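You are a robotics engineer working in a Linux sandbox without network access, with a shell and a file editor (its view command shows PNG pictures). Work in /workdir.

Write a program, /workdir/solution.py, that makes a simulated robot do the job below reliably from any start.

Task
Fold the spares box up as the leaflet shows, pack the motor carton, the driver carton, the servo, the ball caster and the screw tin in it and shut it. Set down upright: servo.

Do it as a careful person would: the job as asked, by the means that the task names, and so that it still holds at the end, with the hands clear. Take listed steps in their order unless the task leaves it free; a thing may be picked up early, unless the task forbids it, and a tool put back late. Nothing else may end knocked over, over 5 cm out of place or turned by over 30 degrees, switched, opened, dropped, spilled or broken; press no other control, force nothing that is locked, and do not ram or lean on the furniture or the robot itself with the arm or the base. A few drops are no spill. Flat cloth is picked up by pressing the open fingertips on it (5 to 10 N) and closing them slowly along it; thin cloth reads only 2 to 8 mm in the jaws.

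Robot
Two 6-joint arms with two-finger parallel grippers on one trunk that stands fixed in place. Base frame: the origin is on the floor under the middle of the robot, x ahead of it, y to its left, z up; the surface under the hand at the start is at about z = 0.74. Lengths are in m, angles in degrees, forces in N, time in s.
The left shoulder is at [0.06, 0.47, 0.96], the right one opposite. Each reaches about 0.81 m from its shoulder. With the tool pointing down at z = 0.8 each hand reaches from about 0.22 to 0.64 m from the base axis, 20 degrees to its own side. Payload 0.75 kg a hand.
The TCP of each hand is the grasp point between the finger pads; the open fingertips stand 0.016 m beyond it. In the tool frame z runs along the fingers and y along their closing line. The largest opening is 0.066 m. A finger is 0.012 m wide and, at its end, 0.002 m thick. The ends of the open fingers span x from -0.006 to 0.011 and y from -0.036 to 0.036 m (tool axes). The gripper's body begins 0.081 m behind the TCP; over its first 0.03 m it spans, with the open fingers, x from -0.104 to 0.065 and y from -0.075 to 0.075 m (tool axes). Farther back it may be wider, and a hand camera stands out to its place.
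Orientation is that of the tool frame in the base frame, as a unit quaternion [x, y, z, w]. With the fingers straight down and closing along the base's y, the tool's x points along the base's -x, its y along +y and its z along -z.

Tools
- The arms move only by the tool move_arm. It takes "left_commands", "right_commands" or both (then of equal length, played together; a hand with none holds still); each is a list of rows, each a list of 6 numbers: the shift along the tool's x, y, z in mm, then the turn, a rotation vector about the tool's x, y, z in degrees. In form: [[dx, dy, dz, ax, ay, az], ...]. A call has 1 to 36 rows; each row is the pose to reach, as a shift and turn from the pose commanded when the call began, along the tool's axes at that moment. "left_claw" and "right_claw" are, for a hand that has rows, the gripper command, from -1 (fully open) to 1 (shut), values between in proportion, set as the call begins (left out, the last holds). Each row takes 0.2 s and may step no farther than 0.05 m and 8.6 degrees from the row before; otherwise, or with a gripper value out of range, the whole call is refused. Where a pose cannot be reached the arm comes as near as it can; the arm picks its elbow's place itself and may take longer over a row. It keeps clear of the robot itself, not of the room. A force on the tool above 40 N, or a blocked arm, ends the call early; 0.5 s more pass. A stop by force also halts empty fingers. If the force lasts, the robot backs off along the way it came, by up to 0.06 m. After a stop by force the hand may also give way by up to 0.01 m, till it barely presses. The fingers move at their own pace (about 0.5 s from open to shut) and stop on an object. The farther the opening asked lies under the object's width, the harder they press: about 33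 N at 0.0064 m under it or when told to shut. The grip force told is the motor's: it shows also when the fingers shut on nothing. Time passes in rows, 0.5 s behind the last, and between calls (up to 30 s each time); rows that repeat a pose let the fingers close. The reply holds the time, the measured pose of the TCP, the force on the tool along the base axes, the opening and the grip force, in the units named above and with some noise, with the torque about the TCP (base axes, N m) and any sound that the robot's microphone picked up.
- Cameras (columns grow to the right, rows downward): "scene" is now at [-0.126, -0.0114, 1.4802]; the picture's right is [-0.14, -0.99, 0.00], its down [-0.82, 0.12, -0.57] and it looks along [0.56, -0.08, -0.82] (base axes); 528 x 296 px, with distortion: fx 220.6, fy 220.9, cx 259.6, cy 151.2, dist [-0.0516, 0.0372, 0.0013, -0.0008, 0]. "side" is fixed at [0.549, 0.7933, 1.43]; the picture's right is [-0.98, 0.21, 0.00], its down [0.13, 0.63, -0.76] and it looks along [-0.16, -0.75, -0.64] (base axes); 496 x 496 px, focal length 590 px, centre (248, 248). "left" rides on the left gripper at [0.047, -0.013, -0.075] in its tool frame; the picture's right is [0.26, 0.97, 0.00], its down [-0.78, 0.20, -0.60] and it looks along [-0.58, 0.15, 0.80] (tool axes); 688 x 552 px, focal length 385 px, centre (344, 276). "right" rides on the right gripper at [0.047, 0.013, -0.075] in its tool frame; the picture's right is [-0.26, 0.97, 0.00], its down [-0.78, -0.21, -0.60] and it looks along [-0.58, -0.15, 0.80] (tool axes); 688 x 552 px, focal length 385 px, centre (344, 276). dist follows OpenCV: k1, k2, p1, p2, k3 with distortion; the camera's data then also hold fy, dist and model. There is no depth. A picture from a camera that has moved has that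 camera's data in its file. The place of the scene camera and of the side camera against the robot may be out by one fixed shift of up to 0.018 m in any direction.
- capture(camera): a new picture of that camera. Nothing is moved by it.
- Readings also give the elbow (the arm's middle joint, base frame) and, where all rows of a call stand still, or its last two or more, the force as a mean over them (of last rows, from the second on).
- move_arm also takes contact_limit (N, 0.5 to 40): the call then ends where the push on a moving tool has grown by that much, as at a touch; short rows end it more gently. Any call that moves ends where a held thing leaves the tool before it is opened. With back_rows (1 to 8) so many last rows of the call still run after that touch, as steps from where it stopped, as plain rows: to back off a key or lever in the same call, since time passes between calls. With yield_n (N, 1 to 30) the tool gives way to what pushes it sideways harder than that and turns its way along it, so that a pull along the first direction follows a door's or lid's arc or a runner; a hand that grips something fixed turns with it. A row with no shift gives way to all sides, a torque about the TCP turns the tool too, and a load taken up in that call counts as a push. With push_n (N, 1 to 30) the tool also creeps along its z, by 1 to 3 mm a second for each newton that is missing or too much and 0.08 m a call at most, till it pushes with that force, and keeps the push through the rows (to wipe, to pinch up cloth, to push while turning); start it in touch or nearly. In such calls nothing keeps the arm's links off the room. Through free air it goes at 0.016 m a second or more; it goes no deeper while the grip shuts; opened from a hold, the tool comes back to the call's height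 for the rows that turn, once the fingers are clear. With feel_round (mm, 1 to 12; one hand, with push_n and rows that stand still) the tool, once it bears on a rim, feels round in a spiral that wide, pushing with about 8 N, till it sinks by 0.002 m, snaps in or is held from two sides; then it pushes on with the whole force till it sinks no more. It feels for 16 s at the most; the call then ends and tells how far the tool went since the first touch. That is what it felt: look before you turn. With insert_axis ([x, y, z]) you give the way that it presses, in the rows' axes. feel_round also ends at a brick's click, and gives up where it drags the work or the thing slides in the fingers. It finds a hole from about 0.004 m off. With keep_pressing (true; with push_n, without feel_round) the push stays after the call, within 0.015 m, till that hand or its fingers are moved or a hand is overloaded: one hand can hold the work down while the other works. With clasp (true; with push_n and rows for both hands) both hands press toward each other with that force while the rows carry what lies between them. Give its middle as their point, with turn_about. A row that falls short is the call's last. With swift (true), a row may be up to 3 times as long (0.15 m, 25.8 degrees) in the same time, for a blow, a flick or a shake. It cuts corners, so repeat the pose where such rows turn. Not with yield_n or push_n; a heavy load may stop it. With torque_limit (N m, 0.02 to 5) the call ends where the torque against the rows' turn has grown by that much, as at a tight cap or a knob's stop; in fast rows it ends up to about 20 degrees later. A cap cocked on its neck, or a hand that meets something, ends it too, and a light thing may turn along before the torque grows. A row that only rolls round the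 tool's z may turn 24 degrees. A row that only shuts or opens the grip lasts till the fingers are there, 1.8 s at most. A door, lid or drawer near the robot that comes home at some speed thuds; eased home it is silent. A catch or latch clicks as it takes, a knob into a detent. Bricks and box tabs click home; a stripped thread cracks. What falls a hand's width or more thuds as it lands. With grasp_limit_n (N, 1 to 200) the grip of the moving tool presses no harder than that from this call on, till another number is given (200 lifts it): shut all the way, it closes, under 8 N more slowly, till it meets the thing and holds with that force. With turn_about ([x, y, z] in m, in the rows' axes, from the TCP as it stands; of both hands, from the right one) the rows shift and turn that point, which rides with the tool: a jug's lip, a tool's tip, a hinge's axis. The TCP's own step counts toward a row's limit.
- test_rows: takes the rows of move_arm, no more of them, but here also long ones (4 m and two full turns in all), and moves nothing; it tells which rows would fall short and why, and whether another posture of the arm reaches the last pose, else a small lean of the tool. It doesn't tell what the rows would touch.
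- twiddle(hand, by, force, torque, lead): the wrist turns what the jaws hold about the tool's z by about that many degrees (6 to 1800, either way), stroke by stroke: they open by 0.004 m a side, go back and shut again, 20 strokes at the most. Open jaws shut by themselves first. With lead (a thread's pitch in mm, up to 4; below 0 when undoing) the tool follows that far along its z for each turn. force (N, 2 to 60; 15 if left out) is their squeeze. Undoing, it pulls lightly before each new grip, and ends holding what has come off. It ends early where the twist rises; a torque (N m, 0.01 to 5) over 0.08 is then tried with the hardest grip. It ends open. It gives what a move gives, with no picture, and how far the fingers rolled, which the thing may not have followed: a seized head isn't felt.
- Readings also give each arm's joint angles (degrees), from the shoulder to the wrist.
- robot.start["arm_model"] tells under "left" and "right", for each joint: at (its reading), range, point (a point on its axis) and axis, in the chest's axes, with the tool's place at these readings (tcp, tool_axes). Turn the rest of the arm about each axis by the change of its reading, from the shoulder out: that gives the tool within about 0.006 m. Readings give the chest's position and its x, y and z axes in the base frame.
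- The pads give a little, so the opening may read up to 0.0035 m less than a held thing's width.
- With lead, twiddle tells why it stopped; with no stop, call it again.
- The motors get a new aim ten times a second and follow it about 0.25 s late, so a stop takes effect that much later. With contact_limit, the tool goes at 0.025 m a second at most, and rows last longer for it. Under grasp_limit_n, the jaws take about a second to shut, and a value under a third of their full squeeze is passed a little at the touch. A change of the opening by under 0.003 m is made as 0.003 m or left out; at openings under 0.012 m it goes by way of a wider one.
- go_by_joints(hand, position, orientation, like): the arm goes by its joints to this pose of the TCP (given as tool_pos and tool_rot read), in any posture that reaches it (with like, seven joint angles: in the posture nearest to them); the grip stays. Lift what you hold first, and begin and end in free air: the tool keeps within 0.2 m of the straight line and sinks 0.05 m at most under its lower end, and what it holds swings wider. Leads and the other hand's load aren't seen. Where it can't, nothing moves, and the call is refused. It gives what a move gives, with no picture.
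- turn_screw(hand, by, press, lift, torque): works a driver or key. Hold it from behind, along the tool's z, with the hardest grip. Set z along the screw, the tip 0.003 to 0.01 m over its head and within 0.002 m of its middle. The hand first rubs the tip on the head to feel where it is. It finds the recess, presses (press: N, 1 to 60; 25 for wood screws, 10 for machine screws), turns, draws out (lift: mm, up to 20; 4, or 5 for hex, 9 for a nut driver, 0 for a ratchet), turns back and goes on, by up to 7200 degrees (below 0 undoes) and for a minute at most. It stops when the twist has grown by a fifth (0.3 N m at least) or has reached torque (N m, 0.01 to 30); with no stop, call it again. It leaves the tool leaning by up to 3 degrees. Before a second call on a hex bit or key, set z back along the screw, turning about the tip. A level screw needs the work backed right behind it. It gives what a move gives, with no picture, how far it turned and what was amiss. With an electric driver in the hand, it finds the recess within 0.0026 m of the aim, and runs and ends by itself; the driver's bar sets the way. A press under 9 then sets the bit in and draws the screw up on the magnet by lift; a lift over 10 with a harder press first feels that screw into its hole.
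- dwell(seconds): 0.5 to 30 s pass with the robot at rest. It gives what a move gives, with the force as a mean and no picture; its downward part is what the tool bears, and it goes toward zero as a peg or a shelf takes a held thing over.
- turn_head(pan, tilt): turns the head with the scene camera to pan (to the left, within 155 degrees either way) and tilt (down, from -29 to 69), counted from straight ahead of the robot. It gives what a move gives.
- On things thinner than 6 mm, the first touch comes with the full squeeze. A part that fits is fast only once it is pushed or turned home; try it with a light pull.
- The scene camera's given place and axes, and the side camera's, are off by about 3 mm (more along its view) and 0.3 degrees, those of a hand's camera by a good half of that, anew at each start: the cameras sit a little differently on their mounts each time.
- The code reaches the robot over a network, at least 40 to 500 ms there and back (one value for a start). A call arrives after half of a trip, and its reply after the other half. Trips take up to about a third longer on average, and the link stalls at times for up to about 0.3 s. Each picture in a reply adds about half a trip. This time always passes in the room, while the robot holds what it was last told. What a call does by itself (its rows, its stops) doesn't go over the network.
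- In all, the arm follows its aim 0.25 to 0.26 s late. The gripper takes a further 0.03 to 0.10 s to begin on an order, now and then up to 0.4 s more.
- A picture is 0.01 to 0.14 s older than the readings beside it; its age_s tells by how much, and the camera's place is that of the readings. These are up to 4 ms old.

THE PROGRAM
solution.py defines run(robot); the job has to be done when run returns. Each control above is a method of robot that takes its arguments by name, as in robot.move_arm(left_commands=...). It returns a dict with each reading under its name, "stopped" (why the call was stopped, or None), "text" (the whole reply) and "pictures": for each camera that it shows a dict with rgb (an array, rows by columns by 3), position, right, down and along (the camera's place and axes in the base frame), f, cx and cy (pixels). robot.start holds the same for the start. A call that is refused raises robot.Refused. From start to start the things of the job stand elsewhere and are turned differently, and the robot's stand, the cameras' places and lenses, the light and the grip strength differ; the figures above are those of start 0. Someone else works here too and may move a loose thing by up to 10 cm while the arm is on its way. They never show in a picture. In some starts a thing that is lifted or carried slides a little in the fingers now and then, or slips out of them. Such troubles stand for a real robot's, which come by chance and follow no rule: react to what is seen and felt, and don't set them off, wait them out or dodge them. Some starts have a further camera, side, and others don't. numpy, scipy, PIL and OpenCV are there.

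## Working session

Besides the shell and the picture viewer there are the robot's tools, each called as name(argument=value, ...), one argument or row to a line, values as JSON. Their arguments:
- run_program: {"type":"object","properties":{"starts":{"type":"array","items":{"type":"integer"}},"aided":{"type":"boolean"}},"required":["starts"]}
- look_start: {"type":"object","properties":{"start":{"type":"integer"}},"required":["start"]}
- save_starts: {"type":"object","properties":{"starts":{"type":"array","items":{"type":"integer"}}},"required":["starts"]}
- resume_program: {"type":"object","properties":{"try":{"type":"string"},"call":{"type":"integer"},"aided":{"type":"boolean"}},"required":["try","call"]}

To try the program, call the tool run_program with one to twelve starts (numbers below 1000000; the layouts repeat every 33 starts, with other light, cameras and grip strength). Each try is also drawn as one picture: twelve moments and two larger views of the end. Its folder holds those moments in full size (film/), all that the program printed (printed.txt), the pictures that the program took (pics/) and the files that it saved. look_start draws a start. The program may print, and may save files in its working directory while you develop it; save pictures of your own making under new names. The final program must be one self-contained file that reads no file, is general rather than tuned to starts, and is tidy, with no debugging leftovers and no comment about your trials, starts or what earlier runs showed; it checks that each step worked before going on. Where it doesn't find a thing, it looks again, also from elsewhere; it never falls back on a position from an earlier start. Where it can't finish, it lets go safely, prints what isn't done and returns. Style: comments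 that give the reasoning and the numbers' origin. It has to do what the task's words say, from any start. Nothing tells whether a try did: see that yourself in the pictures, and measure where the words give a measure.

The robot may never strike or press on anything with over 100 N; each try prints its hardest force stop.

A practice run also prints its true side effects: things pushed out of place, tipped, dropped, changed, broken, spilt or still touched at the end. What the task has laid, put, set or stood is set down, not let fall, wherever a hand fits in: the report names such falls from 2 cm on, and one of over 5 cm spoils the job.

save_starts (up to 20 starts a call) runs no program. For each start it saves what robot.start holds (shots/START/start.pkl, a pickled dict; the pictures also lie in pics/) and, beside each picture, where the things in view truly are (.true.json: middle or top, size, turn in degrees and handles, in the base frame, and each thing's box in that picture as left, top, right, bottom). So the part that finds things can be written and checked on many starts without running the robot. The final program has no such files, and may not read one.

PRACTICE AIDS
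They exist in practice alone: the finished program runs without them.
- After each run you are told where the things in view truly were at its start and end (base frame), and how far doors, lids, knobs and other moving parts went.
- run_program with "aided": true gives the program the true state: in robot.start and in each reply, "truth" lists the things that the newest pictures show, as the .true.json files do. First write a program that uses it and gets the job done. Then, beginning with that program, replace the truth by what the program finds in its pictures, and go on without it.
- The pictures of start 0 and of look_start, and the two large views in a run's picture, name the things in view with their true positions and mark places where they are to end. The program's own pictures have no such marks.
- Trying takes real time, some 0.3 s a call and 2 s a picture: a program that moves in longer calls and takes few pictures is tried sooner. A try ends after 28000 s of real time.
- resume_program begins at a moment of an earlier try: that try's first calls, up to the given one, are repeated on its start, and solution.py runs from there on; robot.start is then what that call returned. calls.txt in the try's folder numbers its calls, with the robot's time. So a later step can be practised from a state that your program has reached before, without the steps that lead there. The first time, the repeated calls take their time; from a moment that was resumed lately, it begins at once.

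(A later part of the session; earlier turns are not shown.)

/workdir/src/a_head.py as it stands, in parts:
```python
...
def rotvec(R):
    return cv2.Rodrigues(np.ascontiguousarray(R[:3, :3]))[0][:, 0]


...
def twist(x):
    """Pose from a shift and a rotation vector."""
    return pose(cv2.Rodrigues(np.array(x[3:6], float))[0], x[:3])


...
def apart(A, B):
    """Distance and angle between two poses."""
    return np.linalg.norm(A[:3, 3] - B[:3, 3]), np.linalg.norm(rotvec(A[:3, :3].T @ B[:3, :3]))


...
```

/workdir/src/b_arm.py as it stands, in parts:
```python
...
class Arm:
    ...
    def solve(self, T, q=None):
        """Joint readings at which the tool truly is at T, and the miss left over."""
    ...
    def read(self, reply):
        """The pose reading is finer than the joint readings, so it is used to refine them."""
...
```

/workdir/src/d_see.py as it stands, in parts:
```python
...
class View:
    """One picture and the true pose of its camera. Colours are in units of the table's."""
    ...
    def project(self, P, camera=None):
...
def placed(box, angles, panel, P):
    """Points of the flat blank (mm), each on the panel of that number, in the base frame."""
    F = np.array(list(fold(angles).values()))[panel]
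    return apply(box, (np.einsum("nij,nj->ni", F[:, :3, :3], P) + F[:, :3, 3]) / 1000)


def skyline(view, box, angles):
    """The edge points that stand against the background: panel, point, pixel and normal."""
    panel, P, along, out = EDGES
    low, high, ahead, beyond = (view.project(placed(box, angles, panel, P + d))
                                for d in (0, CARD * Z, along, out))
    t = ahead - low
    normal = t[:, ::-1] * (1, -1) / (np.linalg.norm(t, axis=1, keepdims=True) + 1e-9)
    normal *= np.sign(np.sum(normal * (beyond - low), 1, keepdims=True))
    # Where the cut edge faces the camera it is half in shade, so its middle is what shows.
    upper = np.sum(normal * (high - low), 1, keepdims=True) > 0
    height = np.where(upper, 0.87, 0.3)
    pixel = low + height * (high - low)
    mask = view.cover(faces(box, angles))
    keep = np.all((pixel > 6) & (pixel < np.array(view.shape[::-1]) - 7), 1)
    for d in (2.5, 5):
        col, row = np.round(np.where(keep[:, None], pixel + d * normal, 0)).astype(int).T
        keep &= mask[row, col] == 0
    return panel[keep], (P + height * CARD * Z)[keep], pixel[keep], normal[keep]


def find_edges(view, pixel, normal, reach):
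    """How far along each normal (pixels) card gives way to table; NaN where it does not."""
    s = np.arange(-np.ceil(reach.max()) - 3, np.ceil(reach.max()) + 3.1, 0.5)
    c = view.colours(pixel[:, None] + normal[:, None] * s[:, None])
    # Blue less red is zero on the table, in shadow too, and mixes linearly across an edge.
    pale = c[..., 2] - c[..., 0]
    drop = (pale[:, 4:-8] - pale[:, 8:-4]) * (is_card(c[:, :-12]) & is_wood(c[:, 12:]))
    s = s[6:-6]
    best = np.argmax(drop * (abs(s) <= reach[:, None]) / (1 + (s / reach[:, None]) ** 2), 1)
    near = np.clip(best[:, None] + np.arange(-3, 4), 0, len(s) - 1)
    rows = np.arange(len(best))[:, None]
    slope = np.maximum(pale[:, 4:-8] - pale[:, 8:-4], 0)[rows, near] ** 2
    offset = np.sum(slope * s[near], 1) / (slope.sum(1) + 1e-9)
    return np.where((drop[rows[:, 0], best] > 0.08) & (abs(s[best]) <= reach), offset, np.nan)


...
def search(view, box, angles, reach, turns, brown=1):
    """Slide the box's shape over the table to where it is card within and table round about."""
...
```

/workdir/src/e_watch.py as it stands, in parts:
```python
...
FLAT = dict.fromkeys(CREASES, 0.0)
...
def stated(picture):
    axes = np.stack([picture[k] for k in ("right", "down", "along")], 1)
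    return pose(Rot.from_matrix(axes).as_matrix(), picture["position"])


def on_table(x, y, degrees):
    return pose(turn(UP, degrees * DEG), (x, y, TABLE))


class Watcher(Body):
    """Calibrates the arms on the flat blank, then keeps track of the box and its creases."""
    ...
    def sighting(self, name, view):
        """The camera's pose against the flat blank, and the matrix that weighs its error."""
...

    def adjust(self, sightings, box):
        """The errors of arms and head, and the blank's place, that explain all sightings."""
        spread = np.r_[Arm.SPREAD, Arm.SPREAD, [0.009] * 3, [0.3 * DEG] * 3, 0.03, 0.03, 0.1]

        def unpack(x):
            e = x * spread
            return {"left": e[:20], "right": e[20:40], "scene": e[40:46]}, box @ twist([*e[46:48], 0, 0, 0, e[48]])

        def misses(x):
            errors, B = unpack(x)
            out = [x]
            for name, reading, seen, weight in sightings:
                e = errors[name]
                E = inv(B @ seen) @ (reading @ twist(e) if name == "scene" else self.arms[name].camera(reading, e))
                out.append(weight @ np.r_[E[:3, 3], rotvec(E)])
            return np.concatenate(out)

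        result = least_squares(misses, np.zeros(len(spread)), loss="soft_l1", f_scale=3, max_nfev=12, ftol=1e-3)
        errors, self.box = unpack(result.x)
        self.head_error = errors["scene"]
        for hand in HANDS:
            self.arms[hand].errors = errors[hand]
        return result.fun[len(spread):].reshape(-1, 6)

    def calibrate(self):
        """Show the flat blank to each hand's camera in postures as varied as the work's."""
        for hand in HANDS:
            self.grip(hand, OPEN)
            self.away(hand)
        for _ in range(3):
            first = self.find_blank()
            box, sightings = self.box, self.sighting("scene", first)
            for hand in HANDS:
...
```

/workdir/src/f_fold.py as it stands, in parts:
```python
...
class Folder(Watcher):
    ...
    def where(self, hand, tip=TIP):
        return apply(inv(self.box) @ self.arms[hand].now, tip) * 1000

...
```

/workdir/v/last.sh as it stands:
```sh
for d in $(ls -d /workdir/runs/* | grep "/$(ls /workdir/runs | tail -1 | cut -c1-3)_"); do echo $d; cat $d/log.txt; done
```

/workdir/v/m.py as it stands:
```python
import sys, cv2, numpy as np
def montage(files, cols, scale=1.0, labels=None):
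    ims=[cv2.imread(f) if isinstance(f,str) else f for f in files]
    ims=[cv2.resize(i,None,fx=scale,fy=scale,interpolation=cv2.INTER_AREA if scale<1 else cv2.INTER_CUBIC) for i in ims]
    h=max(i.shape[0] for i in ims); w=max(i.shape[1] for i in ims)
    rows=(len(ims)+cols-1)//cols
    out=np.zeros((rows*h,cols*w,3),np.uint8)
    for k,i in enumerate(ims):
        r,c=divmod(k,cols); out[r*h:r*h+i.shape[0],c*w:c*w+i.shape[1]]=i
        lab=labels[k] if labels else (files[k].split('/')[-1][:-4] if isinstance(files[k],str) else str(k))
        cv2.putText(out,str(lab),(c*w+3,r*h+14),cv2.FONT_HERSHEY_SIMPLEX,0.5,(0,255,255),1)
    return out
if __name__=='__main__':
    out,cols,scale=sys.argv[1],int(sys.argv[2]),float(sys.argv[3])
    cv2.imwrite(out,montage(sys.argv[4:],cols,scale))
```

```bash
cd /workdir; sh v/last.sh | cut -c1-260; cat v/t_cal.py; cat v/chk.py; cat v/dev.py; cat v/dry.py; ls runs/048_start20
```

```text
/workdir/runs/048_start20
76 calib s11.5 l3.3 l6.4 l3.5 l5.0 l2.4 l2.5 l2.6 l3.1 l2.1 l3.3 l2.5 r3.0 r4.0 r5.5 r2.8 r3.6 r3.3 r2.4 r1.6 r3.7 r2.6 r3.4 err(1.1 0.8 0.1) t151
150 calib s9.8 l4.6 l6.5 l4.1 l4.3 l2.6 l2.5 l2.5 l1.9 l2.1 l3.0 l2.2 r2.9 r3.8 r4.6 r2.8 r3.2 r3.5 r2.5 r2.1 r3.0 r3.3 r2.9 err(0.0 -0.3 -0.0) t294
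224 calib s9.8 l3.5 l6.2 l3.2 l4.6 l2.8 l2.6 l3.0 l2.2 l2.7 l3.2 l2.3 r3.5 r3.6 r5.3 r2.9 r3.9 r2.9 r2.5 r2.1 r3.2 r2.6 r3.4 err(-0.1 -0.1 0.0) t440
Traceback (most recent call last):
  File "/workdir/v/x3.py", line 72, in run
    try: f(e)
         ~^^^
  File "solution.py", line 5, in job
    e.calibrate();e.mark('calibrated')
    ~~~~~~~~~~~^^
  File "/workdir/src/e_watch.py", line 208, in calibrate
    raise GiveUp("the hands' cameras do not agree about the blank")
dev.GiveUp: the hands' cameras do not agree about the blank

226 END t444
/workdir/runs/048_start25
74 calib s10.5 l4.4 l5.7 l4.3 l2.7 l3.3 l2.7 l2.7 l4.0 l3.6 l2.5 l4.1 r4.2 r8.5 r7.1 r3.6 r4.9 r4.3 r6.5 r4.9 r7.5 r4.6 r6.2 err(-0.8 -0.5 0.2) t130
146 calib s9.2 l3.0 l6.3 l3.4 l3.5 l2.3 l2.5 l3.2 l3.8 l2.9 l2.4 l3.7 r4.5 r7.9 r8.2 r3.7 r5.1 r4.6 r6.0 r4.9 r6.8 r4.0 r6.2 err(0.5 -0.1 -0.0) t255
218 calib s9.2 l3.0 l5.6 l3.6 l2.5 l3.4 l2.8 l2.4 l2.8 l2.8 l2.5 l3.9 r4.8 r7.3 r7.6 r3.6 r5.0 r4.9 r5.4 r4.6 r7.4 r5.2 r6.6 err(-0.2 0.1 -0.0) t386
Traceback (most recent call last):
  File "/workdir/v/x3.py", line 72, in run
    try: f(e)
         ~^^^
  File "solution.py", line 5, in job
    e.calibrate();e.mark('calibrated')
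    ~~~~~~~~~~~^^
  File "/workdir/src/e_watch.py", line 208, in calibrate
    raise GiveUp("the hands' cameras do not agree about the blank")
dev.GiveUp: the hands' cameras do not agree about the blank

220 END t390
/workdir/runs/048_start30
74 calib s0.7 l3.4 l5.0 l1.3 l3.7 l3.2 l2.6 l2.7 l2.6 l2.7 l3.4 l1.8 r2.5 r6.0 r4.6 r4.1 r3.0 r3.0 r3.2 r2.2 r2.3 r5.1 r3.9 err(2.3 -1.7 -0.3) t146
76 MARK calibrated t151
86 look err(-1.0 -0.5 -0.1)  (0.396 -0.037 5)
96 look err(-1.8 1.3 -0.0)  (0.411 0.147 6)
106 look err(-1.1 0.3 0.8)  (0.392 0.148 5)
116 look err(-1.2 0.0 0.1)  (0.396 0.164 4)
126 look err(-0.7 -0.2 0.5)  (0.389 0.168 3)
136 look err(-0.8 0.4 0.0)  (0.394 0.171 3)
146 look err(-1.0 0.5 0.9)  (0.393 0.171 3)
156 look err(-0.8 -0.5 0.8)  (0.392 0.171 2)
Traceback (most recent call last):
  File "/workdir/v/x3.py", line 72, in run
    try: f(e)
         ~^^^
  File "solution.py", line 6, in job
    e.slide_blank();e.mark('slid')
    ~~~~~~~~~~~~~^^
  File "/workdir/src/h_job.py", line 39, in slide_blank
    raise GiveUp("the blank does not slide to the place of work")
dev.GiveUp: the blank does not slide to the place of work

156 END t273
from x3 import *
from m import montage
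d='runs/'+sys.argv[1]
M=pickle.load(open(d+'/marks.pkl','rb'));e=X.__new__(X);e.__dict__.update(M[min(M)]);S=pickle.load(open(d+'/shots.pkl','rb'))
for name,reading,seen,W in e.sightings:
    if name=='scene': continue
    a=e.arms[name];E=inv(e.box@seen)@a.camera(reading);D=abs(seen[2,3]/(seen[2,:3]@unit([0,-.3,1])));P=D*unit([0,-.3,1])
    tip=apply(inv(a.mount),TIP);sh=[s for s in S if s['cam']==name and np.allclose(s['q'][name],reading)][0]
    G=inv(a.chain(reading)[0]@a.mount)@stated(sh['pic'])
    print(name,np.degrees(reading).round().astype(int),'target',((apply(E,P)-P)*1000).round(1),'rot',(rotvec(E)/DEG).round(2),'tip',((apply(E,tip)-tip)*1000).round(1),'given',(G[:3,3]*1000).round(1),(rotvec(G)/DEG).round(2))
ims=[]
for s in S:
    if s['cam']=='scene' or s['n']>min(M): continue
    v=View(s['pic'],e.arms[s['cam']].camera(s['q'][s['cam']]));im=s['pic']['rgb'][...,::-1].copy()
    for p in skyline(v,e.box,FLAT)[2]: cv2.circle(im,tuple(np.round(p).astype(int)),1,(0,0,255),-1)
    ims.append(im)
cv2.imwrite('pics/t.png',montage(ims,4,0.55))
from dev import *
from scipy.spatial import cKDTree
def _box(x,y,z,d=8):
    g=[np.linspace(a,b,max(2,int((b-a)/d)+1)) for a,b in (x,y,z)]
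    P=np.stack(np.meshgrid(*g,indexing='ij'),-1).reshape(-1,3)
    on=np.any([(P[:,i]==g[i][0])|(P[:,i]==g[i][-1]) for i in range(3)],0)
    return P[on]
BODY=np.vstack([_box((-35,35),(-78,78),(-112,-75)),_box((-120,-55),(-22,22),(-150,-95)),_box((-55,-35),(-15,15),(-150,-112)),_box((40,65),(-28,28),(-100,-78)),_box((-30,30),(-30,30),(-200,-112))])
def fingers(w):
    P=[]
    for z in np.arange(16,-76,-4.):
        k=min((16-z)/76,1)
        for x in np.linspace(-6-28*k,11+17*k,4):
            for y in (0,2+26*k):
                P+=[(x,w/2+y,z),(x,-w/2-y,z)]
    return np.array(P)
def cloud(arm,q,w):
    T=arm.actual(q);_,pts,_=arm.chain(q)
    F=apply(T,fingers(w*1000)/1000);Bd=apply(T,BODY/1000)
    links=np.vstack([np.linspace(pts[4],pts[2],25),np.linspace(pts[2],pts[1],20)])
    return F,Bd,links
def panel_dist(P,name,frames):
    Q=apply(inv(frames[name]),P);poly=np.array(PANELS[name][3],np.float32)
    a=poly;b=np.roll(poly,-1,0);d=b-a
    t=np.clip(((Q[:,None,:2]-a)*d).sum(2)/(d*d).sum(1),0,1);e=np.linalg.norm(Q[:,None,:2]-a-t[...,None]*d,axis=2).min(1)
    x,y=Q[:,0:1],Q[:,1:2];ins=(((a[:,1]>y)!=(b[:,1]>y))&(x<d[:,0]*(y-a[:,1])/np.where(d[:,1]==0,1e-9,d[:,1])+a[:,0])).sum(1)%2==1
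    return np.hypot(np.where(ins,0,e),np.maximum(abs(Q[:,2]-1.5)-1.5,0))
def nm(n): return n if isinstance(n,str) else {-1:'n',1:'f'}[n[1]]+({'side':'S','wing':'W'}.get(n[0]) or {-1:'FE',1:'BE'}[n[2]])
def clearances(arms,qs,ws,B,angles,hands=HANDS,leaf=0.545):
    out={};C={h:cloud(arms[h],qs[h],ws[h]) for h in qs};fr=fold(angles)
    for h in hands:
        F,Bd,L=C[h];A=np.vstack([F,Bd]);k=h[0]+':';q=qs[h];a=arms[h]
        out[k+'table']=min(Bd[:,2].min(),L[:,2].min()-0.035)*1000-740
        m=(A[:,1]>-0.15)&(A[:,1]<0.45)&(A[:,2]<1.02)
        if m.any(): out[k+'leaf']=((leaf+(A[m,2]-.74)*.555-A[m,0])*0.875).min()*1000
        out[k+'plat']=np.hypot(np.maximum(A[:,0]-.175,0),np.maximum(A[:,2]-.833,0)).min()*1000
        out[k+'wristdeg']=abs(q[4])/DEG; out[k+'limdeg']=np.minimum(q-a.limits[:,0],a.limits[:,1]-q).min()/DEG
        out[k+'elbowdeg']=(q[2]-a.limits[2,0])/DEG
        Pb=apply(inv(B),Bd)*1000;Pf=apply(inv(B),F)*1000
        for n in PANELS:
            out[k+'body-'+nm(n)]=panel_dist(Pb,n,fr).min(); out[k+'fing-'+nm(n)]=panel_dist(Pf,n,fr).min()
    if len(C)==2:
        l,r=C['left'],C['right'];tl,tr=cKDTree(np.vstack(l[:2])),cKDTree(np.vstack(r[:2]))
        out['hands']=1000*min(tl.query(np.vstack(r[:2]))[0].min(),tl.query(r[2])[0].min()-.035,tr.query(l[2])[0].min()-.035,cKDTree(l[2]).query(r[2])[0].min()-.07)
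    return out
def brief(out,lim=15):
    return ' '.join('%s=%.0f'%(k,v) for k,v in out.items() if v<(6 if 'fing-' in k else 10 if 'elbow' in k else lim))
def merge(a,b):
    for k,v in b.items(): a[k]=min(a.get(k,1e9),v)
    return a
import sys,pickle,glob
sys.path.insert(0,'/workdir/v')
for f in sorted(glob.glob('/workdir/src/[a-z]_*.py')): exec(compile(open(f).read(),f,'exec'))
np.set_printoptions(suppress=True,linewidth=200,precision=3)
import sys; sys.path.insert(0,'/workdir/v')
from chk import *
st=pickle.load(open('/workdir/shots/15/start.pkl','rb'))
class R0:
    def dwell(s,**k): pass
class D(Folder):
    def __init__(s):
        s.arms={h:Arm(st,h) for h in HANDS};s.angles={n:0 for n in CREASES};s.robot=R0();s.cl={};s.miss=0;s.leaf=0.545
        for h in HANDS: s.arms[h].q=s.arms[h].posture(pose(tool_axes([0.15,-0.15*s.arms[h].side,-1],np.array([0.6*s.arms[h].side,0.8,0])),[0.33,0.33*s.arms[h].side,0.97]));s.arms[h].goal=s.arms[h].now
    def take(s,r): pass
    def note(s,*a): pass
    def look(s): pass
    def chk(s,hs):
        merge(s.cl,clearances(s.arms,{h:s.arms[h].q for h in HANDS},{h:s.arms[h].width for h in HANDS},s.box,s.angles,hs,s.leaf))
    def follow(s,paths,step=0.03,claws=None,onward=False,**k):
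        for h,P in paths.items():
            a=s.arms[h]
            if claws and h in claws: a.width=claws[h]
            L=line(a.now,P,0.03,10*DEG)
            for i,T in enumerate(L):
                q0=a.q;a.q,m=a.solve(T,a.q);s.miss=max(s.miss,m)
                merge(s.cl,{h[0]+':jumpdeg':45-abs(a.q-q0).max()/DEG})
                if i%2==0 or i==len(L)-1: s.chk([h])
            a.goal=P[-1]
        return True
    def settle(s,h,T,**k): s.follow({h:[T]})
    def jump(s,h,T):
        a=s.arms[h];a.q,m=a.solve(T,a.posture(T));s.miss=max(s.miss,m);a.goal=T;s.chk([h])
    def grip(s,h,w,**k): s.arms[h].width=max(w,0.003)
    def done(s,tag,skip=(),lim=15):
        t=brief({k:v for k,v in s.cl.items() if 'fing-' not in k or not any(k.endswith('-'+x) for x in ('floor',)+tuple(skip))},lim)
        print(' ',tag,'MISS %.0f'%(s.miss*1000) if s.miss>0.001 else '',t);s.cl={};s.miss=0
d=D()
def place(x,y,a): d.box=pose(turn(UP,a*DEG),[x,y,TABLE])
def test(tag,ws={},**P):
    qs={};ms=''
    for h,T in P.items():
        a=d.arms[h];qs[h],m=a.solve(T,a.posture(T))
        if m>0.001: ms+=' MISS %s %.0f'%(h,m*1000)
    c=clearances(d.arms,qs,{h:ws.get(h,0) for h in P},d.box,d.angles,list(P))
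    print(tag,ms,' '.join(h[0]+str(np.degrees(q).round().astype(int).tolist()) for h,q in qs.items()),'hands=%.0f'%c.get('hands',999),brief(c))
calls.txt
film
film.png
log.txt
marks.pkl
pics
printed.txt
shots.pkl
solution.py
```

```bash
cd /workdir; cat > v/t_cal2.py <<'E'
from x3 import *
d='runs/'+sys.argv[1];S=pickle.load(open(d+'/shots.pkl','rb'))
st=pickle.load(open('shots/%s/start.pkl'%(int(d.split('start')[1])%33),'rb'))
class R: start=st
w=Watcher(R)
sc=[s for s in S if s['cam']=='scene']
print([ (s['n'],s['cam'][0]) for s in S][:30])
for s in sc[:3]:
    p=s['pic'];print(s['n'],p['position'],p['along'],p['f'],p['cx'],p['cy'],p.get('dist'),p['rgb'].shape)
    v=View(p,stated(p));T=s['tbox']
    sco,b=search(v,on_table(.42,.12,0),FLAT,.3,range(-60,61,3))
    w.box=fit([v],b,FLAT,(0.006,2*DEG),{})[0];print(' score',sco,'vs truth',(inv(T)@w.box)[:2,3]*1000,rotvec(inv(T)@w.box)[2]/DEG)
    w.head=stated(p)
    g=w.sighting('scene',v)[0];E=inv(stated(p))@T@g[2];print(' head error vs truth (cam frame)',E[:3,3]*1000,rotvec(E)/DEG,' base',((T@g[2])[:3,3]-stated(p)[:3,3])*1000)
    C=np.linalg.inv(g[3].T@g[3]);print(' sd',np.sqrt(np.diag(C))*[1000,1000,1000,57,57,57])
E
python v/t_cal2.py 048_start20; python v/t_cal2.py 048_start25; python v/t_cal2.py 048_start30
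```

```text
[(6, 's'), (9, 'l'), (12, 'l'), (15, 'l'), (18, 'l'), (21, 'l'), (24, 'l'), (27, 'l'), (30, 'l'), (33, 'l'), (36, 'l'), (39, 'l'), (43, 'r'), (46, 'r'), (50, 'r'), (53, 'r'), (56, 'r'), (60, 'r'), (63, 'r'), (66, 'r'), (69, 'r'), (72, 'r'), (75, 'r'), (78, 's'), (80, 's'), (83, 'l'), (86, 'l'), (89, 'l'), (92, 'l'), (95, 'l')]
6 [-0.125  0.007  1.481] [ 0.571  0.05  -0.82 ] 248.6 259.6 151.2 [-0.052  0.037  0.001 -0.001  0.   ] (296, 528, 3)
 score 0.7581478537360891 vs truth [1.228 9.434] -0.0815436859072676
 head error vs truth (cam frame) [ 7.3   11.232 -3.804] [ 0.711  0.125 -0.1  ]  base [-10.71   -8.258  -3.318]
 sd [4.317 3.604 1.79  0.218 0.247 0.118]
78 [-0.125  0.007  1.481] [ 0.571  0.05  -0.82 ] 248.6 259.6 151.2 [-0.052  0.037  0.001 -0.001  0.   ] (296, 528, 3)
 score 0.7572336848854829 vs truth [1.195 9.427] -0.08245167304426256
 head error vs truth (cam frame) [ 7.334 11.138 -3.816] [ 0.705  0.123 -0.088]  base [-10.637  -8.286  -3.256]
 sd [4.322 3.595 1.792 0.218 0.247 0.118]
80 [-0.125  0.007  1.481] [ 0.571  0.05  -0.82 ] 248.6 259.6 151.2 [-0.052  0.037  0.001 -0.001  0.   ] (296, 528, 3)
 score 0.755325923852966 vs truth [1.218 9.433] -0.08063541042513117
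 head error vs truth (cam frame) [ 7.46  11.06  -3.805] [ 0.7    0.116 -0.089]  base [-10.556  -8.405  -3.219]
 sd [4.322 3.598 1.791 0.218 0.247 0.118]
[(6, 's'), (9, 'l'), (12, 'l'), (15, 'l'), (18, 'l'), (21, 'l'), (24, 'l'), (27, 'l'), (30, 'l'), (33, 'l'), (36, 'l'), (39, 'l'), (43, 'r'), (46, 'r'), (49, 'r'), (52, 'r'), (55, 'r'), (58, 'r'), (61, 'r'), (64, 'r'), (67, 'r'), (70, 'r'), (73, 'r'), (76, 's'), (78, 's'), (81, 'l'), (84, 'l'), (87, 'l'), (90, 'l'), (93, 'l')]
6 [-0.125  0.007  1.481] [ 0.572  0.051 -0.819] 191.6 259.6 151.2 [-0.052  0.037  0.001 -0.001  0.   ] (296, 528, 3)
 score 0.8404114535662919 vs truth [-13.569  -5.721] 0.7034139151222217
 head error vs truth (cam frame) [-6.316 -8.921  6.612] [0.258 0.567 0.509]  base [10.502  7.267 -0.288]
 sd [4.019 4.593 2.125 0.28  0.245 0.154]
76 [-0.125  0.007  1.481] [ 0.572  0.051 -0.819] 191.6 259.6 151.2 [-0.052  0.037  0.001 -0.001  0.   ] (296, 528, 3)
 score 0.8410390856542015 vs truth [-13.556  -5.673] 0.695272417239893
 head error vs truth (cam frame) [-6.501 -8.71   6.653] [0.271 0.58  0.502]  base [10.338  7.439 -0.442]
 sd [4.021 4.594 2.127 0.28  0.245 0.154]
78 [-0.125  0.007  1.481] [ 0.572  0.051 -0.819] 191.6 259.6 151.2 [-0.052  0.037  0.001 -0.001  0.   ] (296, 528, 3)
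 score 0.8431659522914488 vs truth [-13.605  -5.671] 0.6989173609901348
 head error vs truth (cam frame) [-6.194 -8.805  6.802] [0.265 0.563 0.515]  base [10.527  7.147 -0.51 ]
 sd [4.019 4.594 2.126 0.281 0.245 0.154]
[(6, 's'), (9, 'l'), (12, 'l'), (15, 'l'), (18, 'l'), (21, 'l'), (24, 'l'), (27, 'l'), (30, 'l'), (33, 'l'), (36, 'l'), (39, 'l'), (43, 'r'), (46, 'r'), (49, 'r'), (52, 'r'), (55, 'r'), (58, 'r'), (61, 'r'), (64, 'r'), (67, 'r'), (70, 'r'), (73, 'r'), (76, 's'), (78, 's'), (85, 'l'), (86, 's'), (88, 's'), (95, 'l'), (96, 's')]
6 [-0.125  0.007  1.481] [ 0.573  0.051 -0.818] 244.3 259.6 151.2 [-0.052  0.037  0.001 -0.001  0.   ] (296, 528, 3)
 score 0.8588349891883307 vs truth [ 8.491 -9.817] -0.22979458843587752
 head error vs truth (cam frame) [-5.915 12.044 -5.169] [ 0.344 -0.233 -0.189]  base [-13.298   4.76   -2.695]
 sd [4.387 3.42  1.451 0.212 0.26  0.113]
76 [-0.125  0.007  1.481] [ 0.573  0.051 -0.818] 244.3 259.6 151.2 [-0.052  0.037  0.001 -0.001  0.   ] (296, 528, 3)
 score 0.859499647246384 vs truth [ 8.502 -9.818] -0.22856213096608038
 head error vs truth (cam frame) [-5.953 12.115 -5.166] [ 0.348 -0.231 -0.189]  base [-13.358   4.793  -2.738]
 sd [4.389 3.417 1.453 0.212 0.26  0.112]
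78 [-0.125  0.007  1.481] [ 0.573  0.051 -0.818] 244.3 259.6 151.2 [-0.052  0.037  0.001 -0.001  0.   ] (296, 528, 3)
 score 0.573612216117328 vs truth [ 7.563 -9.738] -0.0747488734278183
 head error vs truth (cam frame) [-6.798  7.461 -4.643] [ 0.059 -0.182 -0.029]  base [-9.339  5.998 -0.491]
 sd [4.916 4.88  1.717 0.319 0.298 0.14 ]
```

```bash
cd /workdir; python - <<'E'
import re
s=open('src/e_watch.py').read()
a=s.index('    def adjust(self');b=s.index('    def calibrate(self')
s=s[:a]+'''    def adjust(self, sightings, box):
        """The errors of arms and head, and the blank's place, that explain all sightings."""
        spread = np.r_[Arm.SPREAD, Arm.SPREAD, [0.009] * 3, [0.3 * DEG] * 3, 0.03, 0.03, 0.1]
        own = {"left": np.arange(20), "right": np.arange(20, 40), "scene": np.arange(40, 46)}

        def place(e):
            return box @ twist([*e[46:48], 0, 0, 0, e[48]])

        def miss(x, name, reading, seen, weight):
            e = x * spread
            camera = reading @ twist(e[own[name]]) if name == "scene" else self.arms[name].camera(reading, e[own[name]])
            E = inv(place(e) @ seen) @ camera
            return weight @ np.r_[E[:3, 3], rotvec(E)]

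        x, nudge = np.zeros(len(spread)), 1e-4 * np.eye(len(spread))
        for k in range(5):
            misses = np.array([miss(x, *s) for s in sightings])
            H, g = np.eye(len(x)), x.copy()
            for s, r in zip(sightings, misses):
                J = np.zeros((6, len(x)))
                for i in (*own[s[0]], 46, 47, 48):
                    J[:, i] = (miss(x + nudge[i], *s) - r) / 1e-4
                w = 1 if k < 2 else 1 / (1 + r @ r / 36)    # once it is near, outliers count less
                H, g = H + w * J.T @ J, g + w * J.T @ r
            x -= np.linalg.solve(H, g)
        e = x * spread
        self.box, self.head_error = place(e), e[own["scene"]]
        for hand in HANDS:
            self.arms[hand].errors = e[own[hand]]
        return misses

'''+s[b:]
open('src/e_watch.py','w').write(s)
E
cat > v/t_cal3.py <<'E'
from x3 import *
import time
d='runs/'+sys.argv[1];S=pickle.load(open(d+'/shots.pkl','rb'))
st=pickle.load(open('shots/%s/start.pkl'%(int(d.split('start')[1])%33),'rb'))
class R: start=st
w=Watcher(R)
s=S[0];p=s['pic'];v=View(p,stated(p),(0.0005, 0.02 * DEG));T=s['tbox'];w.head=stated(p)
w.box=box=fit([v],search(v,on_table(.42,.12,0),FLAT,.3,range(-60,61,3))[1],FLAT,(0.006,2*DEG),{})[0]
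G=w.sighting('scene',v);k=0;t0=time.time();last=None
for s in S[1:]:
    if s['cam']=='scene': break
    h=s['cam'];k=k+1 if h==last else 0;last=h;a=w.arms[h];a.q=s['q'][h];v=View(s['pic'],a.camera(a.q))
    reach = 0.08 if k == 0 else 0.024
    found = search(v, w.box, FLAT, reach, np.linspace(-125, 125, 11) * reach)[1]
    v.camera = w.box @ inv(found) @ v.camera
    G+=w.sighting(h,v)
    if k%3==0: w.adjust(G,box)
t1=time.time();m=w.adjust(G,box);print('t',t1-t0,time.time()-t1)
print(' '.join('%s%.1f'%(g[0][0],np.linalg.norm(x)) for g,x in zip(G,m)))
print('box vs truth',(inv(T)@w.box)[:2,3]*1000,rotvec(inv(T)@w.box)[2]/DEG,'head',w.head_error*[1000,1000,1000,57,57,57])
for h in HANDS: print((w.arms[h].errors/Arm.SPREAD).round(1))
p=s['pic'];v=View(p,stated(p)@twist(w.head_error),(0.0005, 0.02 * DEG));b=fit([v],w.box,FLAT,(0.006,2*DEG),{})[0];print('recheck',apart(b,w.box))
E
for n in 20 25 30; do python v/t_cal3.py 048_start$n; done
```

```text
t 7.662850856781006 0.8241446018218994
s1.2 l3.2 l5.9 l3.1 l5.3 l2.6 l2.0 l2.6 l2.9 l2.2 l3.2 l2.3 r2.8 r3.4 r5.3 r2.6 r3.5 r3.7 r2.1 r1.9 r3.4 r2.4 r3.0
box vs truth [ 1.229 -0.344] 0.06151566064218513 head [ 7.452  5.27  -4.465  0.4    0.142 -0.125]
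[ 0.7  0.  -0.4 -0.7  0.3  0.3  0.3 -0.2 -0.7  0.3  0.1 -0.2 -0.4  0.   0.1  1.  -1.5 -0.2 -0.3 -0.3]
[ 0.7  0.4  0.  -0.9 -0.1 -0.4  0.   0.6 -0.1 -0.6 -1.3  0.2 -0.3  0.1  0.9  0.1 -1.7 -0.2  0.8  0.5]
recheck (np.float64(0.00011840313836913645), np.float64(0.00017200987486142927))
t 7.606041669845581 0.8160274028778076
s0.6 l4.5 l6.8 l2.7 l2.5 l2.4 l2.4 l2.6 l4.0 l2.8 l2.3 l2.6 r3.2 r4.3 r4.3 r2.0 r2.1 r3.4 r5.5 r3.8 r4.2 r1.6 r6.0
box vs truth [-0.833 -0.076] 0.41950317412618815 head [-0.974 -9.143  6.157  0.205  0.201  0.151]
[-0.5 -0.2  0.1  0.7 -0.3  1.1 -1.   0.9 -0.8 -0.4 -0.3 -0.  -0.4  0.1 -1.8 -0.4  0.5 -0.9 -0.1  0.1]
[-0.7  0.7 -0.3  1.   0.1  0.2  0.4 -1.   0.5  0.9 -0.4 -0.4  0.2 -0.5 -0.   1.1 -3.8 -0.7  0.3  0.2]
recheck (np.float64(3.6868734041225474e-05), np.float64(0.0013376885809179243))
t 7.298158168792725 0.7395684719085693
s0.7 l3.3 l5.3 l1.3 l3.7 l3.2 l2.5 l2.6 l2.6 l2.6 l3.4 l1.6 r2.5 r6.4 r4.7 r3.6 r3.1 r3.0 r3.2 r2.3 r2.4 r5.1 r4.0
box vs truth [ 2.412 -1.801] -0.313247795682965 head [-6.671  7.016 -3.919  0.182 -0.08   0.066]
[ 0.  -0.1 -0.   0.   0.1 -0.6  0.4 -0.4 -0.3  0.1  0.   0.  -0.8  0.2 -1.9  1.4  1.2  0.7 -0.4  0. ]
[ 1.4  0.3 -0.5 -1.6  0.1  0.5  0.   0.1 -0.3 -0.7 -0.2 -0.2 -0.6 -0.1  0.3  1.2 -1.8 -0.8  0.5  0.4]
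recheck (np.float64(4.7634985272254156e-05), np.float64(9.982024628359209e-05))
```

```bash
cd /workdir; cat > v/t_edge.py <<'E'
from x3 import *
for run in sys.argv[1:]:
    d='runs/'+run;S=pickle.load(open(d+'/shots.pkl','rb'))
    st=pickle.load(open('shots/%s/start.pkl'%(int(d.split('start')[1])%33),'rb'))
    class R: start=st
    w=Watcher(R);w.box=S[0]['tbox'];rows={'left':[],'right':[]}
    for s in S[1:]:
        if s['cam']=='scene': break
        h=s['cam'];a=w.arms[h];a.q=s['q'][h];v=View(s['pic'],a.camera(a.q))
        found = search(v, w.box, FLAT, .08, np.linspace(-10, 10, 11))[1]
        v.camera = w.box @ inv(found) @ v.camera
        if not w.sighting(h,v): continue
        panel,P,pix,nor=skyline(v,w.box,FLAT);miss=find_edges(v,pix,nor,np.full(len(P),3.));ok=np.isfinite(miss)&(abs(miss)<1.8)
        W=placed(w.box,FLAT,panel,P)
        J=np.stack([((v.project(W,v.camera@twist(1e-5*e))-pix)*nor).sum(1)/1e-5 for e in np.eye(6)],1)
        th=((v.project(W+UP*.003)-pix)*nor).sum(1)
        mm=np.linalg.norm(v.project(W+[.001,0,0])-pix,axis=1)
        A=np.c_[th*(th>0),th*(th<0),np.ones(len(th)),miss][ok];J=J[ok]
        A=A-J@np.linalg.lstsq(J,A,rcond=None)[0];rows[h].append(A)
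    for h in HANDS:
        A=np.vstack(rows[h]);x=np.linalg.lstsq(A[:,:3],A[:,3],rcond=None)[0]
        print(run,h,'dh_up %.2f dh_low %.2f bias %.2f'%tuple(x),'rms %.2f -> %.2f'%(A[:,3].std(),(A[:,3]-A[:,:3]@x).std()),'sd',np.sqrt(np.diag(np.linalg.inv(A[:,:3].T@A[:,:3])))*A[:,3].std())
E
python v/t_edge.py 048_start20 048_start25 048_start30
```

```text
048_start20 left dh_up -0.14 dh_low 0.12 bias -0.43 rms 0.31 -> 0.26 sd [0.085 0.088 0.028]
048_start20 right dh_up 0.66 dh_low 1.14 bias 0.02 rms 0.27 -> 0.24 sd [0.125 0.127 0.023]
048_start25 left dh_up -0.20 dh_low 0.15 bias -0.49 rms 0.32 -> 0.28 sd [0.117 0.114 0.034]
048_start25 right dh_up 0.18 dh_low 0.67 bias -0.13 rms 0.35 -> 0.32 sd [0.139 0.137 0.039]
048_start30 left dh_up -0.30 dh_low -0.13 bias -0.48 rms 0.30 -> 0.25 sd [0.075 0.077 0.028]
048_start30 right dh_up 0.23 dh_low 0.75 bias -0.01 rms 0.30 -> 0.27 sd [0.15  0.153 0.026]
```

```bash
cd /workdir; cat >> v/t_edge.py <<'E'
E
python - <<'E'
s=open('/workdir/v/t_edge.py').read()
s=s.replace("for run in sys.argv[1:]:","ALL=[]\nfor run in sys.argv[1:]:").replace("        A=np.vstack(rows[h]);","        A=np.vstack(rows[h]);ALL.append(A);")
s+='''
A=np.vstack(ALL);x=np.linalg.lstsq(A[:,:3],A[:,3],rcond=None)[0];print('all',x,A[:,3].std(),(A[:,3]-A[:,:3]@x).std())
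'''
open('/workdir/v/t_edge.py','w').write(s)
E
python v/t_edge.py 048_start20 048_start25 048_start30 | tail -1
python - <<'E'
import sys; sys.path.insert(0,'/workdir/v')
from x3 import *
S=pickle.load(open('runs/048_start30/shots.pkl','rb'))
s=S[2];im=s['pic']['rgb'][...,::-1];cv2.imwrite('pics/t.png',cv2.resize(im,None,fx=2,fy=2,interpolation=cv2.INTER_CUBIC))
E
```

```text
all [-0.025  0.339 -0.235] 0.30744615720718493 0.27482423008367296
```

View /workdir/pics/t.png

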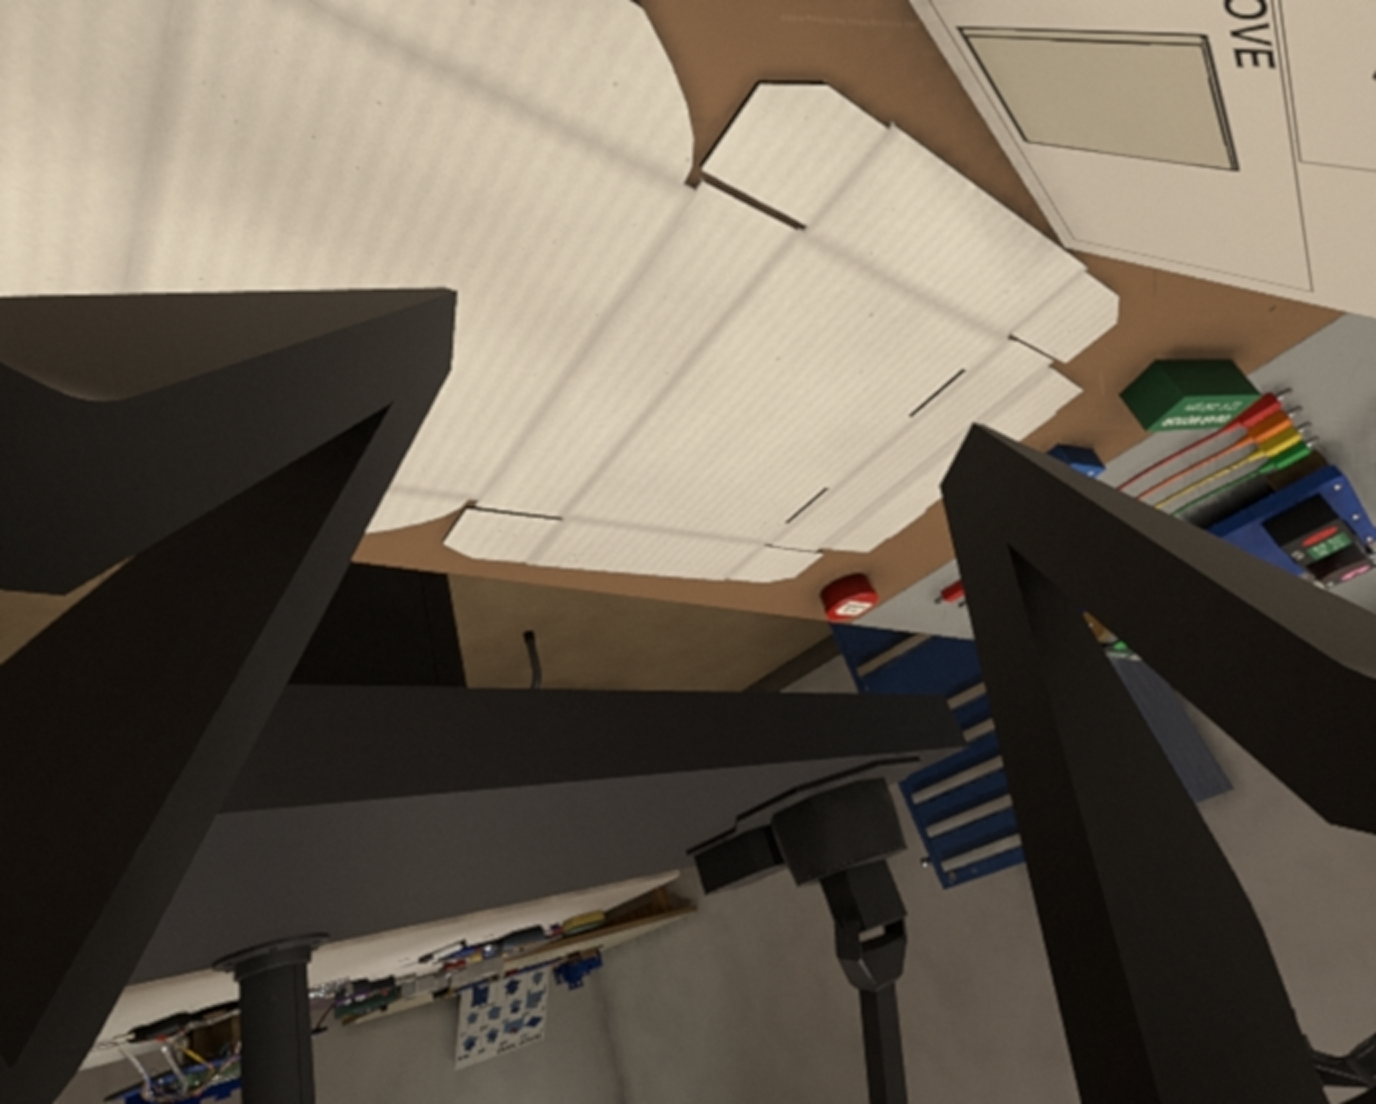

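```bash
cd /workdir; python - <<'E'
s=open('src/d_see.py').read()
s=s.replace("height = np.where(upper, 0.87, 0.3)","height = np.where(upper, 0.85, 0.62)")
s=s.replace("(slope.sum(1) + 1e-9)\n","(slope.sum(1) + 1e-9) + 0.23   # the shaded cut eats into the white\n")
open('src/d_see.py','w').write(s)
E
for n in 20 25 30; do python v/t_cal3.py 048_start$n; done
```

```text
t 7.018614292144775 0.7215964794158936
s0.7 l3.4 l4.5 l2.6 l3.3 l1.9 l1.9 l2.3 l3.2 l2.1 l3.3 l2.2 r2.5 r3.7 r2.5 r2.8 r2.7 r2.5 r2.1 r2.4 r2.1 r2.0 r2.4
box vs truth [ 0.462 -0.384] 0.07750149498146286 head [ 7.937  2.164 -0.142  0.217  0.101 -0.087]
[ 0.6 -0.1 -0.4 -0.7  0.3  0.3  0.1 -0.2 -0.5  0.4  0.3 -0.2 -0.4  0.   0.1  0.9 -0.9 -0.  -0.4 -0.3]
[ 0.7  0.3  0.1 -0.9 -0.1 -0.4 -0.1  0.7  0.2 -0.8 -1.1  0.1 -0.2 -0.   0.8  0.  -1.2 -0.   0.8  0.5]
recheck (np.float64(4.4321198566842546e-05), np.float64(0.0))
t 6.94995379447937 0.7298038005828857
s0.5 l4.4 l5.9 l1.8 l1.9 l1.7 l2.9 l2.1 l3.3 l3.1 l2.0 l2.1 r2.4 r3.7 r1.5 r1.6 r1.7 r2.7 r5.0 r3.9 r3.3 r1.5 r4.5
box vs truth [-1.45  -0.293] 0.44014303016802475 head [ -0.076 -10.641  12.08    0.082   0.117   0.204]
[-0.6 -0.2  0.1  0.7 -0.3  1.1 -1.1  0.9 -0.5 -0.2 -0.1 -0.1 -0.6  0.1 -1.8 -0.5  1.  -0.8 -0.1  0. ]
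[-0.6  0.5 -0.3  1.   0.1  0.2  0.3 -0.9  0.7  0.6 -0.2 -0.5  0.9 -0.7 -0.1  1.1 -3.2 -0.5  0.3  0.2]
recheck (np.float64(1.978010505161014e-05), np.float64(0.000887078455023732))
t 6.896942615509033 0.7354602813720703
s0.2 l4.0 l4.1 l1.6 l3.3 l2.6 l1.6 l2.7 l1.6 l2.0 l3.0 l2.0 r2.7 r5.7 r2.8 r3.6 r2.6 r2.3 r3.3 r2.5 r2.2 r4.7 r2.8
box vs truth [ 1.722 -2.077] -0.31074889283720675 head [-6.643  3.77   0.15  -0.035 -0.056  0.067]
[ 0.  -0.1 -0.1  0.   0.1 -0.6  0.3 -0.5 -0.1  0.2  0.2 -0.1 -0.4  0.1 -1.8  1.3  1.8  0.8 -0.4 -0. ]
[ 1.4  0.1 -0.5 -1.6  0.1  0.5 -0.1  0.2 -0.1 -1.  -0.  -0.2 -0.7 -0.1  0.2  1.2 -1.3 -0.7  0.5  0.4]
recheck (np.float64(1.59347517962907e-05), np.float64(9.917813044774506e-05))
```

```bash
cd /workdir; cat v/fing.py; cat v/avg.py; cat > v/t_mount.py <<'E'
from dev import *
# where the fingertips are in each start's hand pictures, in normalised coordinates
out={}
for h in HANDS:
    ims=[]
    for n in range(33):
        st=pickle.load(open('shots/%d/start.pkl'%n,'rb'));p=st['pictures'][h]
        k=385/p['f'];M=np.array([[k,0,344-k*p['cx']],[0,k,276-k*p['cy']]])
        g=cv2.warpAffine(p['rgb'].astype(np.float32).mean(2),M,(688,552));ims.append(g)
        if n<4: print(h,n,p['f'],p['cx'],p['cy'],st[h+'_width'])
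    ims=np.array(ims);dark=(ims<60)
    out[h]=dark.mean(0)
cv2.imwrite('pics/t.png',np.uint8(255*np.hstack([out[h] for h in HANDS])))
E
python v/t_mount.py
```

```text
import sys;sys.path.insert(0,'v')
from cal3 import *
from m import *
L=pickle.load(open('runs/006_start15/log.pkl','rb'))
o={'left':np.radians([-0.07,0.77,-0.77,-1.4,1.89,-2.74]),'right':np.radians([-0.89,-0.39,0.77,2.82,-0.82,-0.98])}
K={h:Kin(L[0],h) for h in o}
tp=lambda r,h:K[h].fk(K[h].ik(pose_of(r,h),q_of(r,h))[0]+o[h])
R=[r for r in L[1:] if r['pictures']]
ims=[]
for i,pl,c in ((2,'y',0.0),(6,'y',0),(4,'x',0.0),(7,'y',0.0)):
    r=R[i];C=np.linalg.inv(tp(r,'right'))@tp(r,'left')@X0('left')@se(np.array([.0005,.0024,-.001,0,0,0]));print(C[:3,3],r['right_width'])
    res=0.0004;A,Z=np.meshgrid(np.arange(-0.12,0.1,res),np.arange(-0.2,0.04,res))
    P=np.stack([A*0+c,A,Z] if pl=='y' else [A,A*0+c,Z],-1)
    im=np.nan_to_num(samp(r['pictures']['left']['rgb'].astype(np.float32),project(with_T(cam,C),P)))[...,::-1]
    im=(255*(im/255)**0.5).astype(np.uint8).copy()
    for a in range(-120,100,10):
        for z in range(-200,40,10): cv2.circle(im,(int((a+120)/.4),int((z+200)/.4)),2 if a%50==0 and z%50==0 else 1,(0,0,255) if a==0 or z==0 else (255,80,0),-1)
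    ims.append(im)
cv2.imwrite('v/a.png',montage(ims[:3],3,1.15))
import sys;sys.path.insert(0,'v')
from flat import *
import pickle,json,glob
acc=[]
for s in range(33):
    d=pickle.load(open(f'shots/{s}/start.pkl','rb'))
    B=true_box(json.load(open(f'shots/{s}/pics/000_scene.true.json'))['things'])
    for c in('left','side'):
        p=d['pictures'][c];T0=np.linalg.inv(B)@T_of(p)
        T,n,e,inf=fit(p,T0)
        E=np.linalg.inv(T0)@T
        if s<8: print(s,c,n,round(e,2),(E[:3,3]*1000).round(1),Rot.from_matrix(E[:3,:3]).as_rotvec(degrees=True).round(1))
        if n>120 and c=='left':
            o=ortho_box(p,T); o[~(o.max(-1)>55)]=np.nan
            o=o/np.nanmedian(o[330:630,800:1200],axis=(0,1))*210; acc.append(o.astype(np.float16)); acc.append(o[::-1].astype(np.float16))
print(len(acc))
A=np.array(acc);m=np.zeros(A.shape[1:],np.float32)
for i in range(0,len(m),50): m[i:i+50]=np.nanmedian(A[:,i:i+50].astype(np.float32),0)
np.save('v/avg.npy',m)
left 0 384.7 344.0 276.0 0.066
left 1 384.7 344.0 276.0 0.0659
left 2 384.7 344.0 276.0 0.066
left 3 384.7 344.0 276.0 0.0659
right 0 384.7 344.0 276.0 0.066
right 1 384.7 344.0 276.0 0.0659
right 2 384.7 344.0 276.0 0.066
right 3 384.7 344.0 276.0 0.0659
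```

View /workdir/pics/t.png

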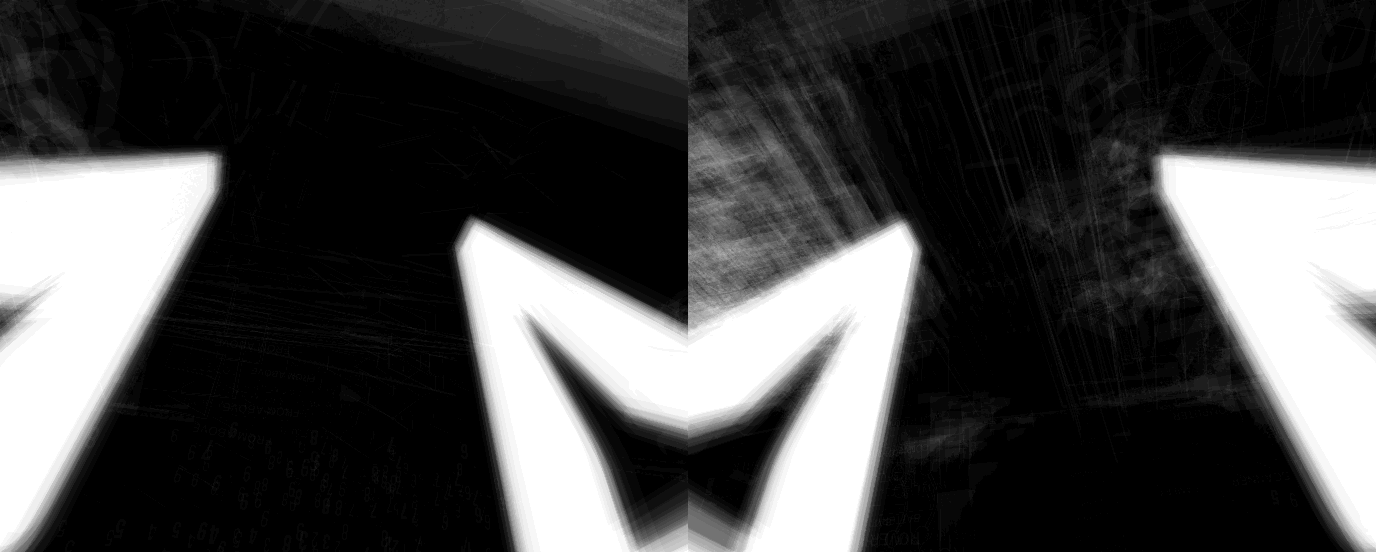

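```bash
cd /workdir; cat >> v/t_cal3.py <<'E'
pickle.dump({h:w.arms[h].errors for h in HANDS},open('v/err_%s.pkl'%sys.argv[1],'wb'))
E
for n in 20 25 30; do python v/t_cal3.py 048_start$n >/dev/null; done
cat > v/t_mount.py <<'E'
from x3 import *
from m import montage
ims=[]
for n in (20,25,30):
    S=pickle.load(open('runs/048_start%d/shots.pkl'%n,'rb'));E=pickle.load(open('v/err_048_start%d.pkl'%n,'rb'))
    st=pickle.load(open('shots/%d/start.pkl'%n,'rb'))
    for h in HANDS:
        P=[s['pic'] for s in S if s['cam']==h][:11];im=np.max([p['rgb'] for p in P],0)[...,::-1].copy();a=Arm(st,h)
        for side in (-1,1):
            tips=np.array([(x,side*y,.016) for x in (0,.010) for y in (.033,.035)])
            c=View(P[0],a.mount).project(tips).mean(0).astype(int);crop=cv2.resize(im[c[1]-30:c[1]+30,c[0]-30:c[0]+30],None,fx=5,fy=5,interpolation=cv2.INTER_CUBIC)
            for cam,col in ((a.mount,(255,0,0)),(a.mount@twist(E[h][14:20]),(0,0,255))):
                for p in View(P[0],cam).project(tips): cv2.circle(crop,tuple(((p-c+30.5)*5).astype(int)),3,col,-1)
            ims.append(crop)
cv2.imwrite('pics/t.png',montage(ims,4,1))
E
python v/t_mount.py
```

```text
(no output)
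```

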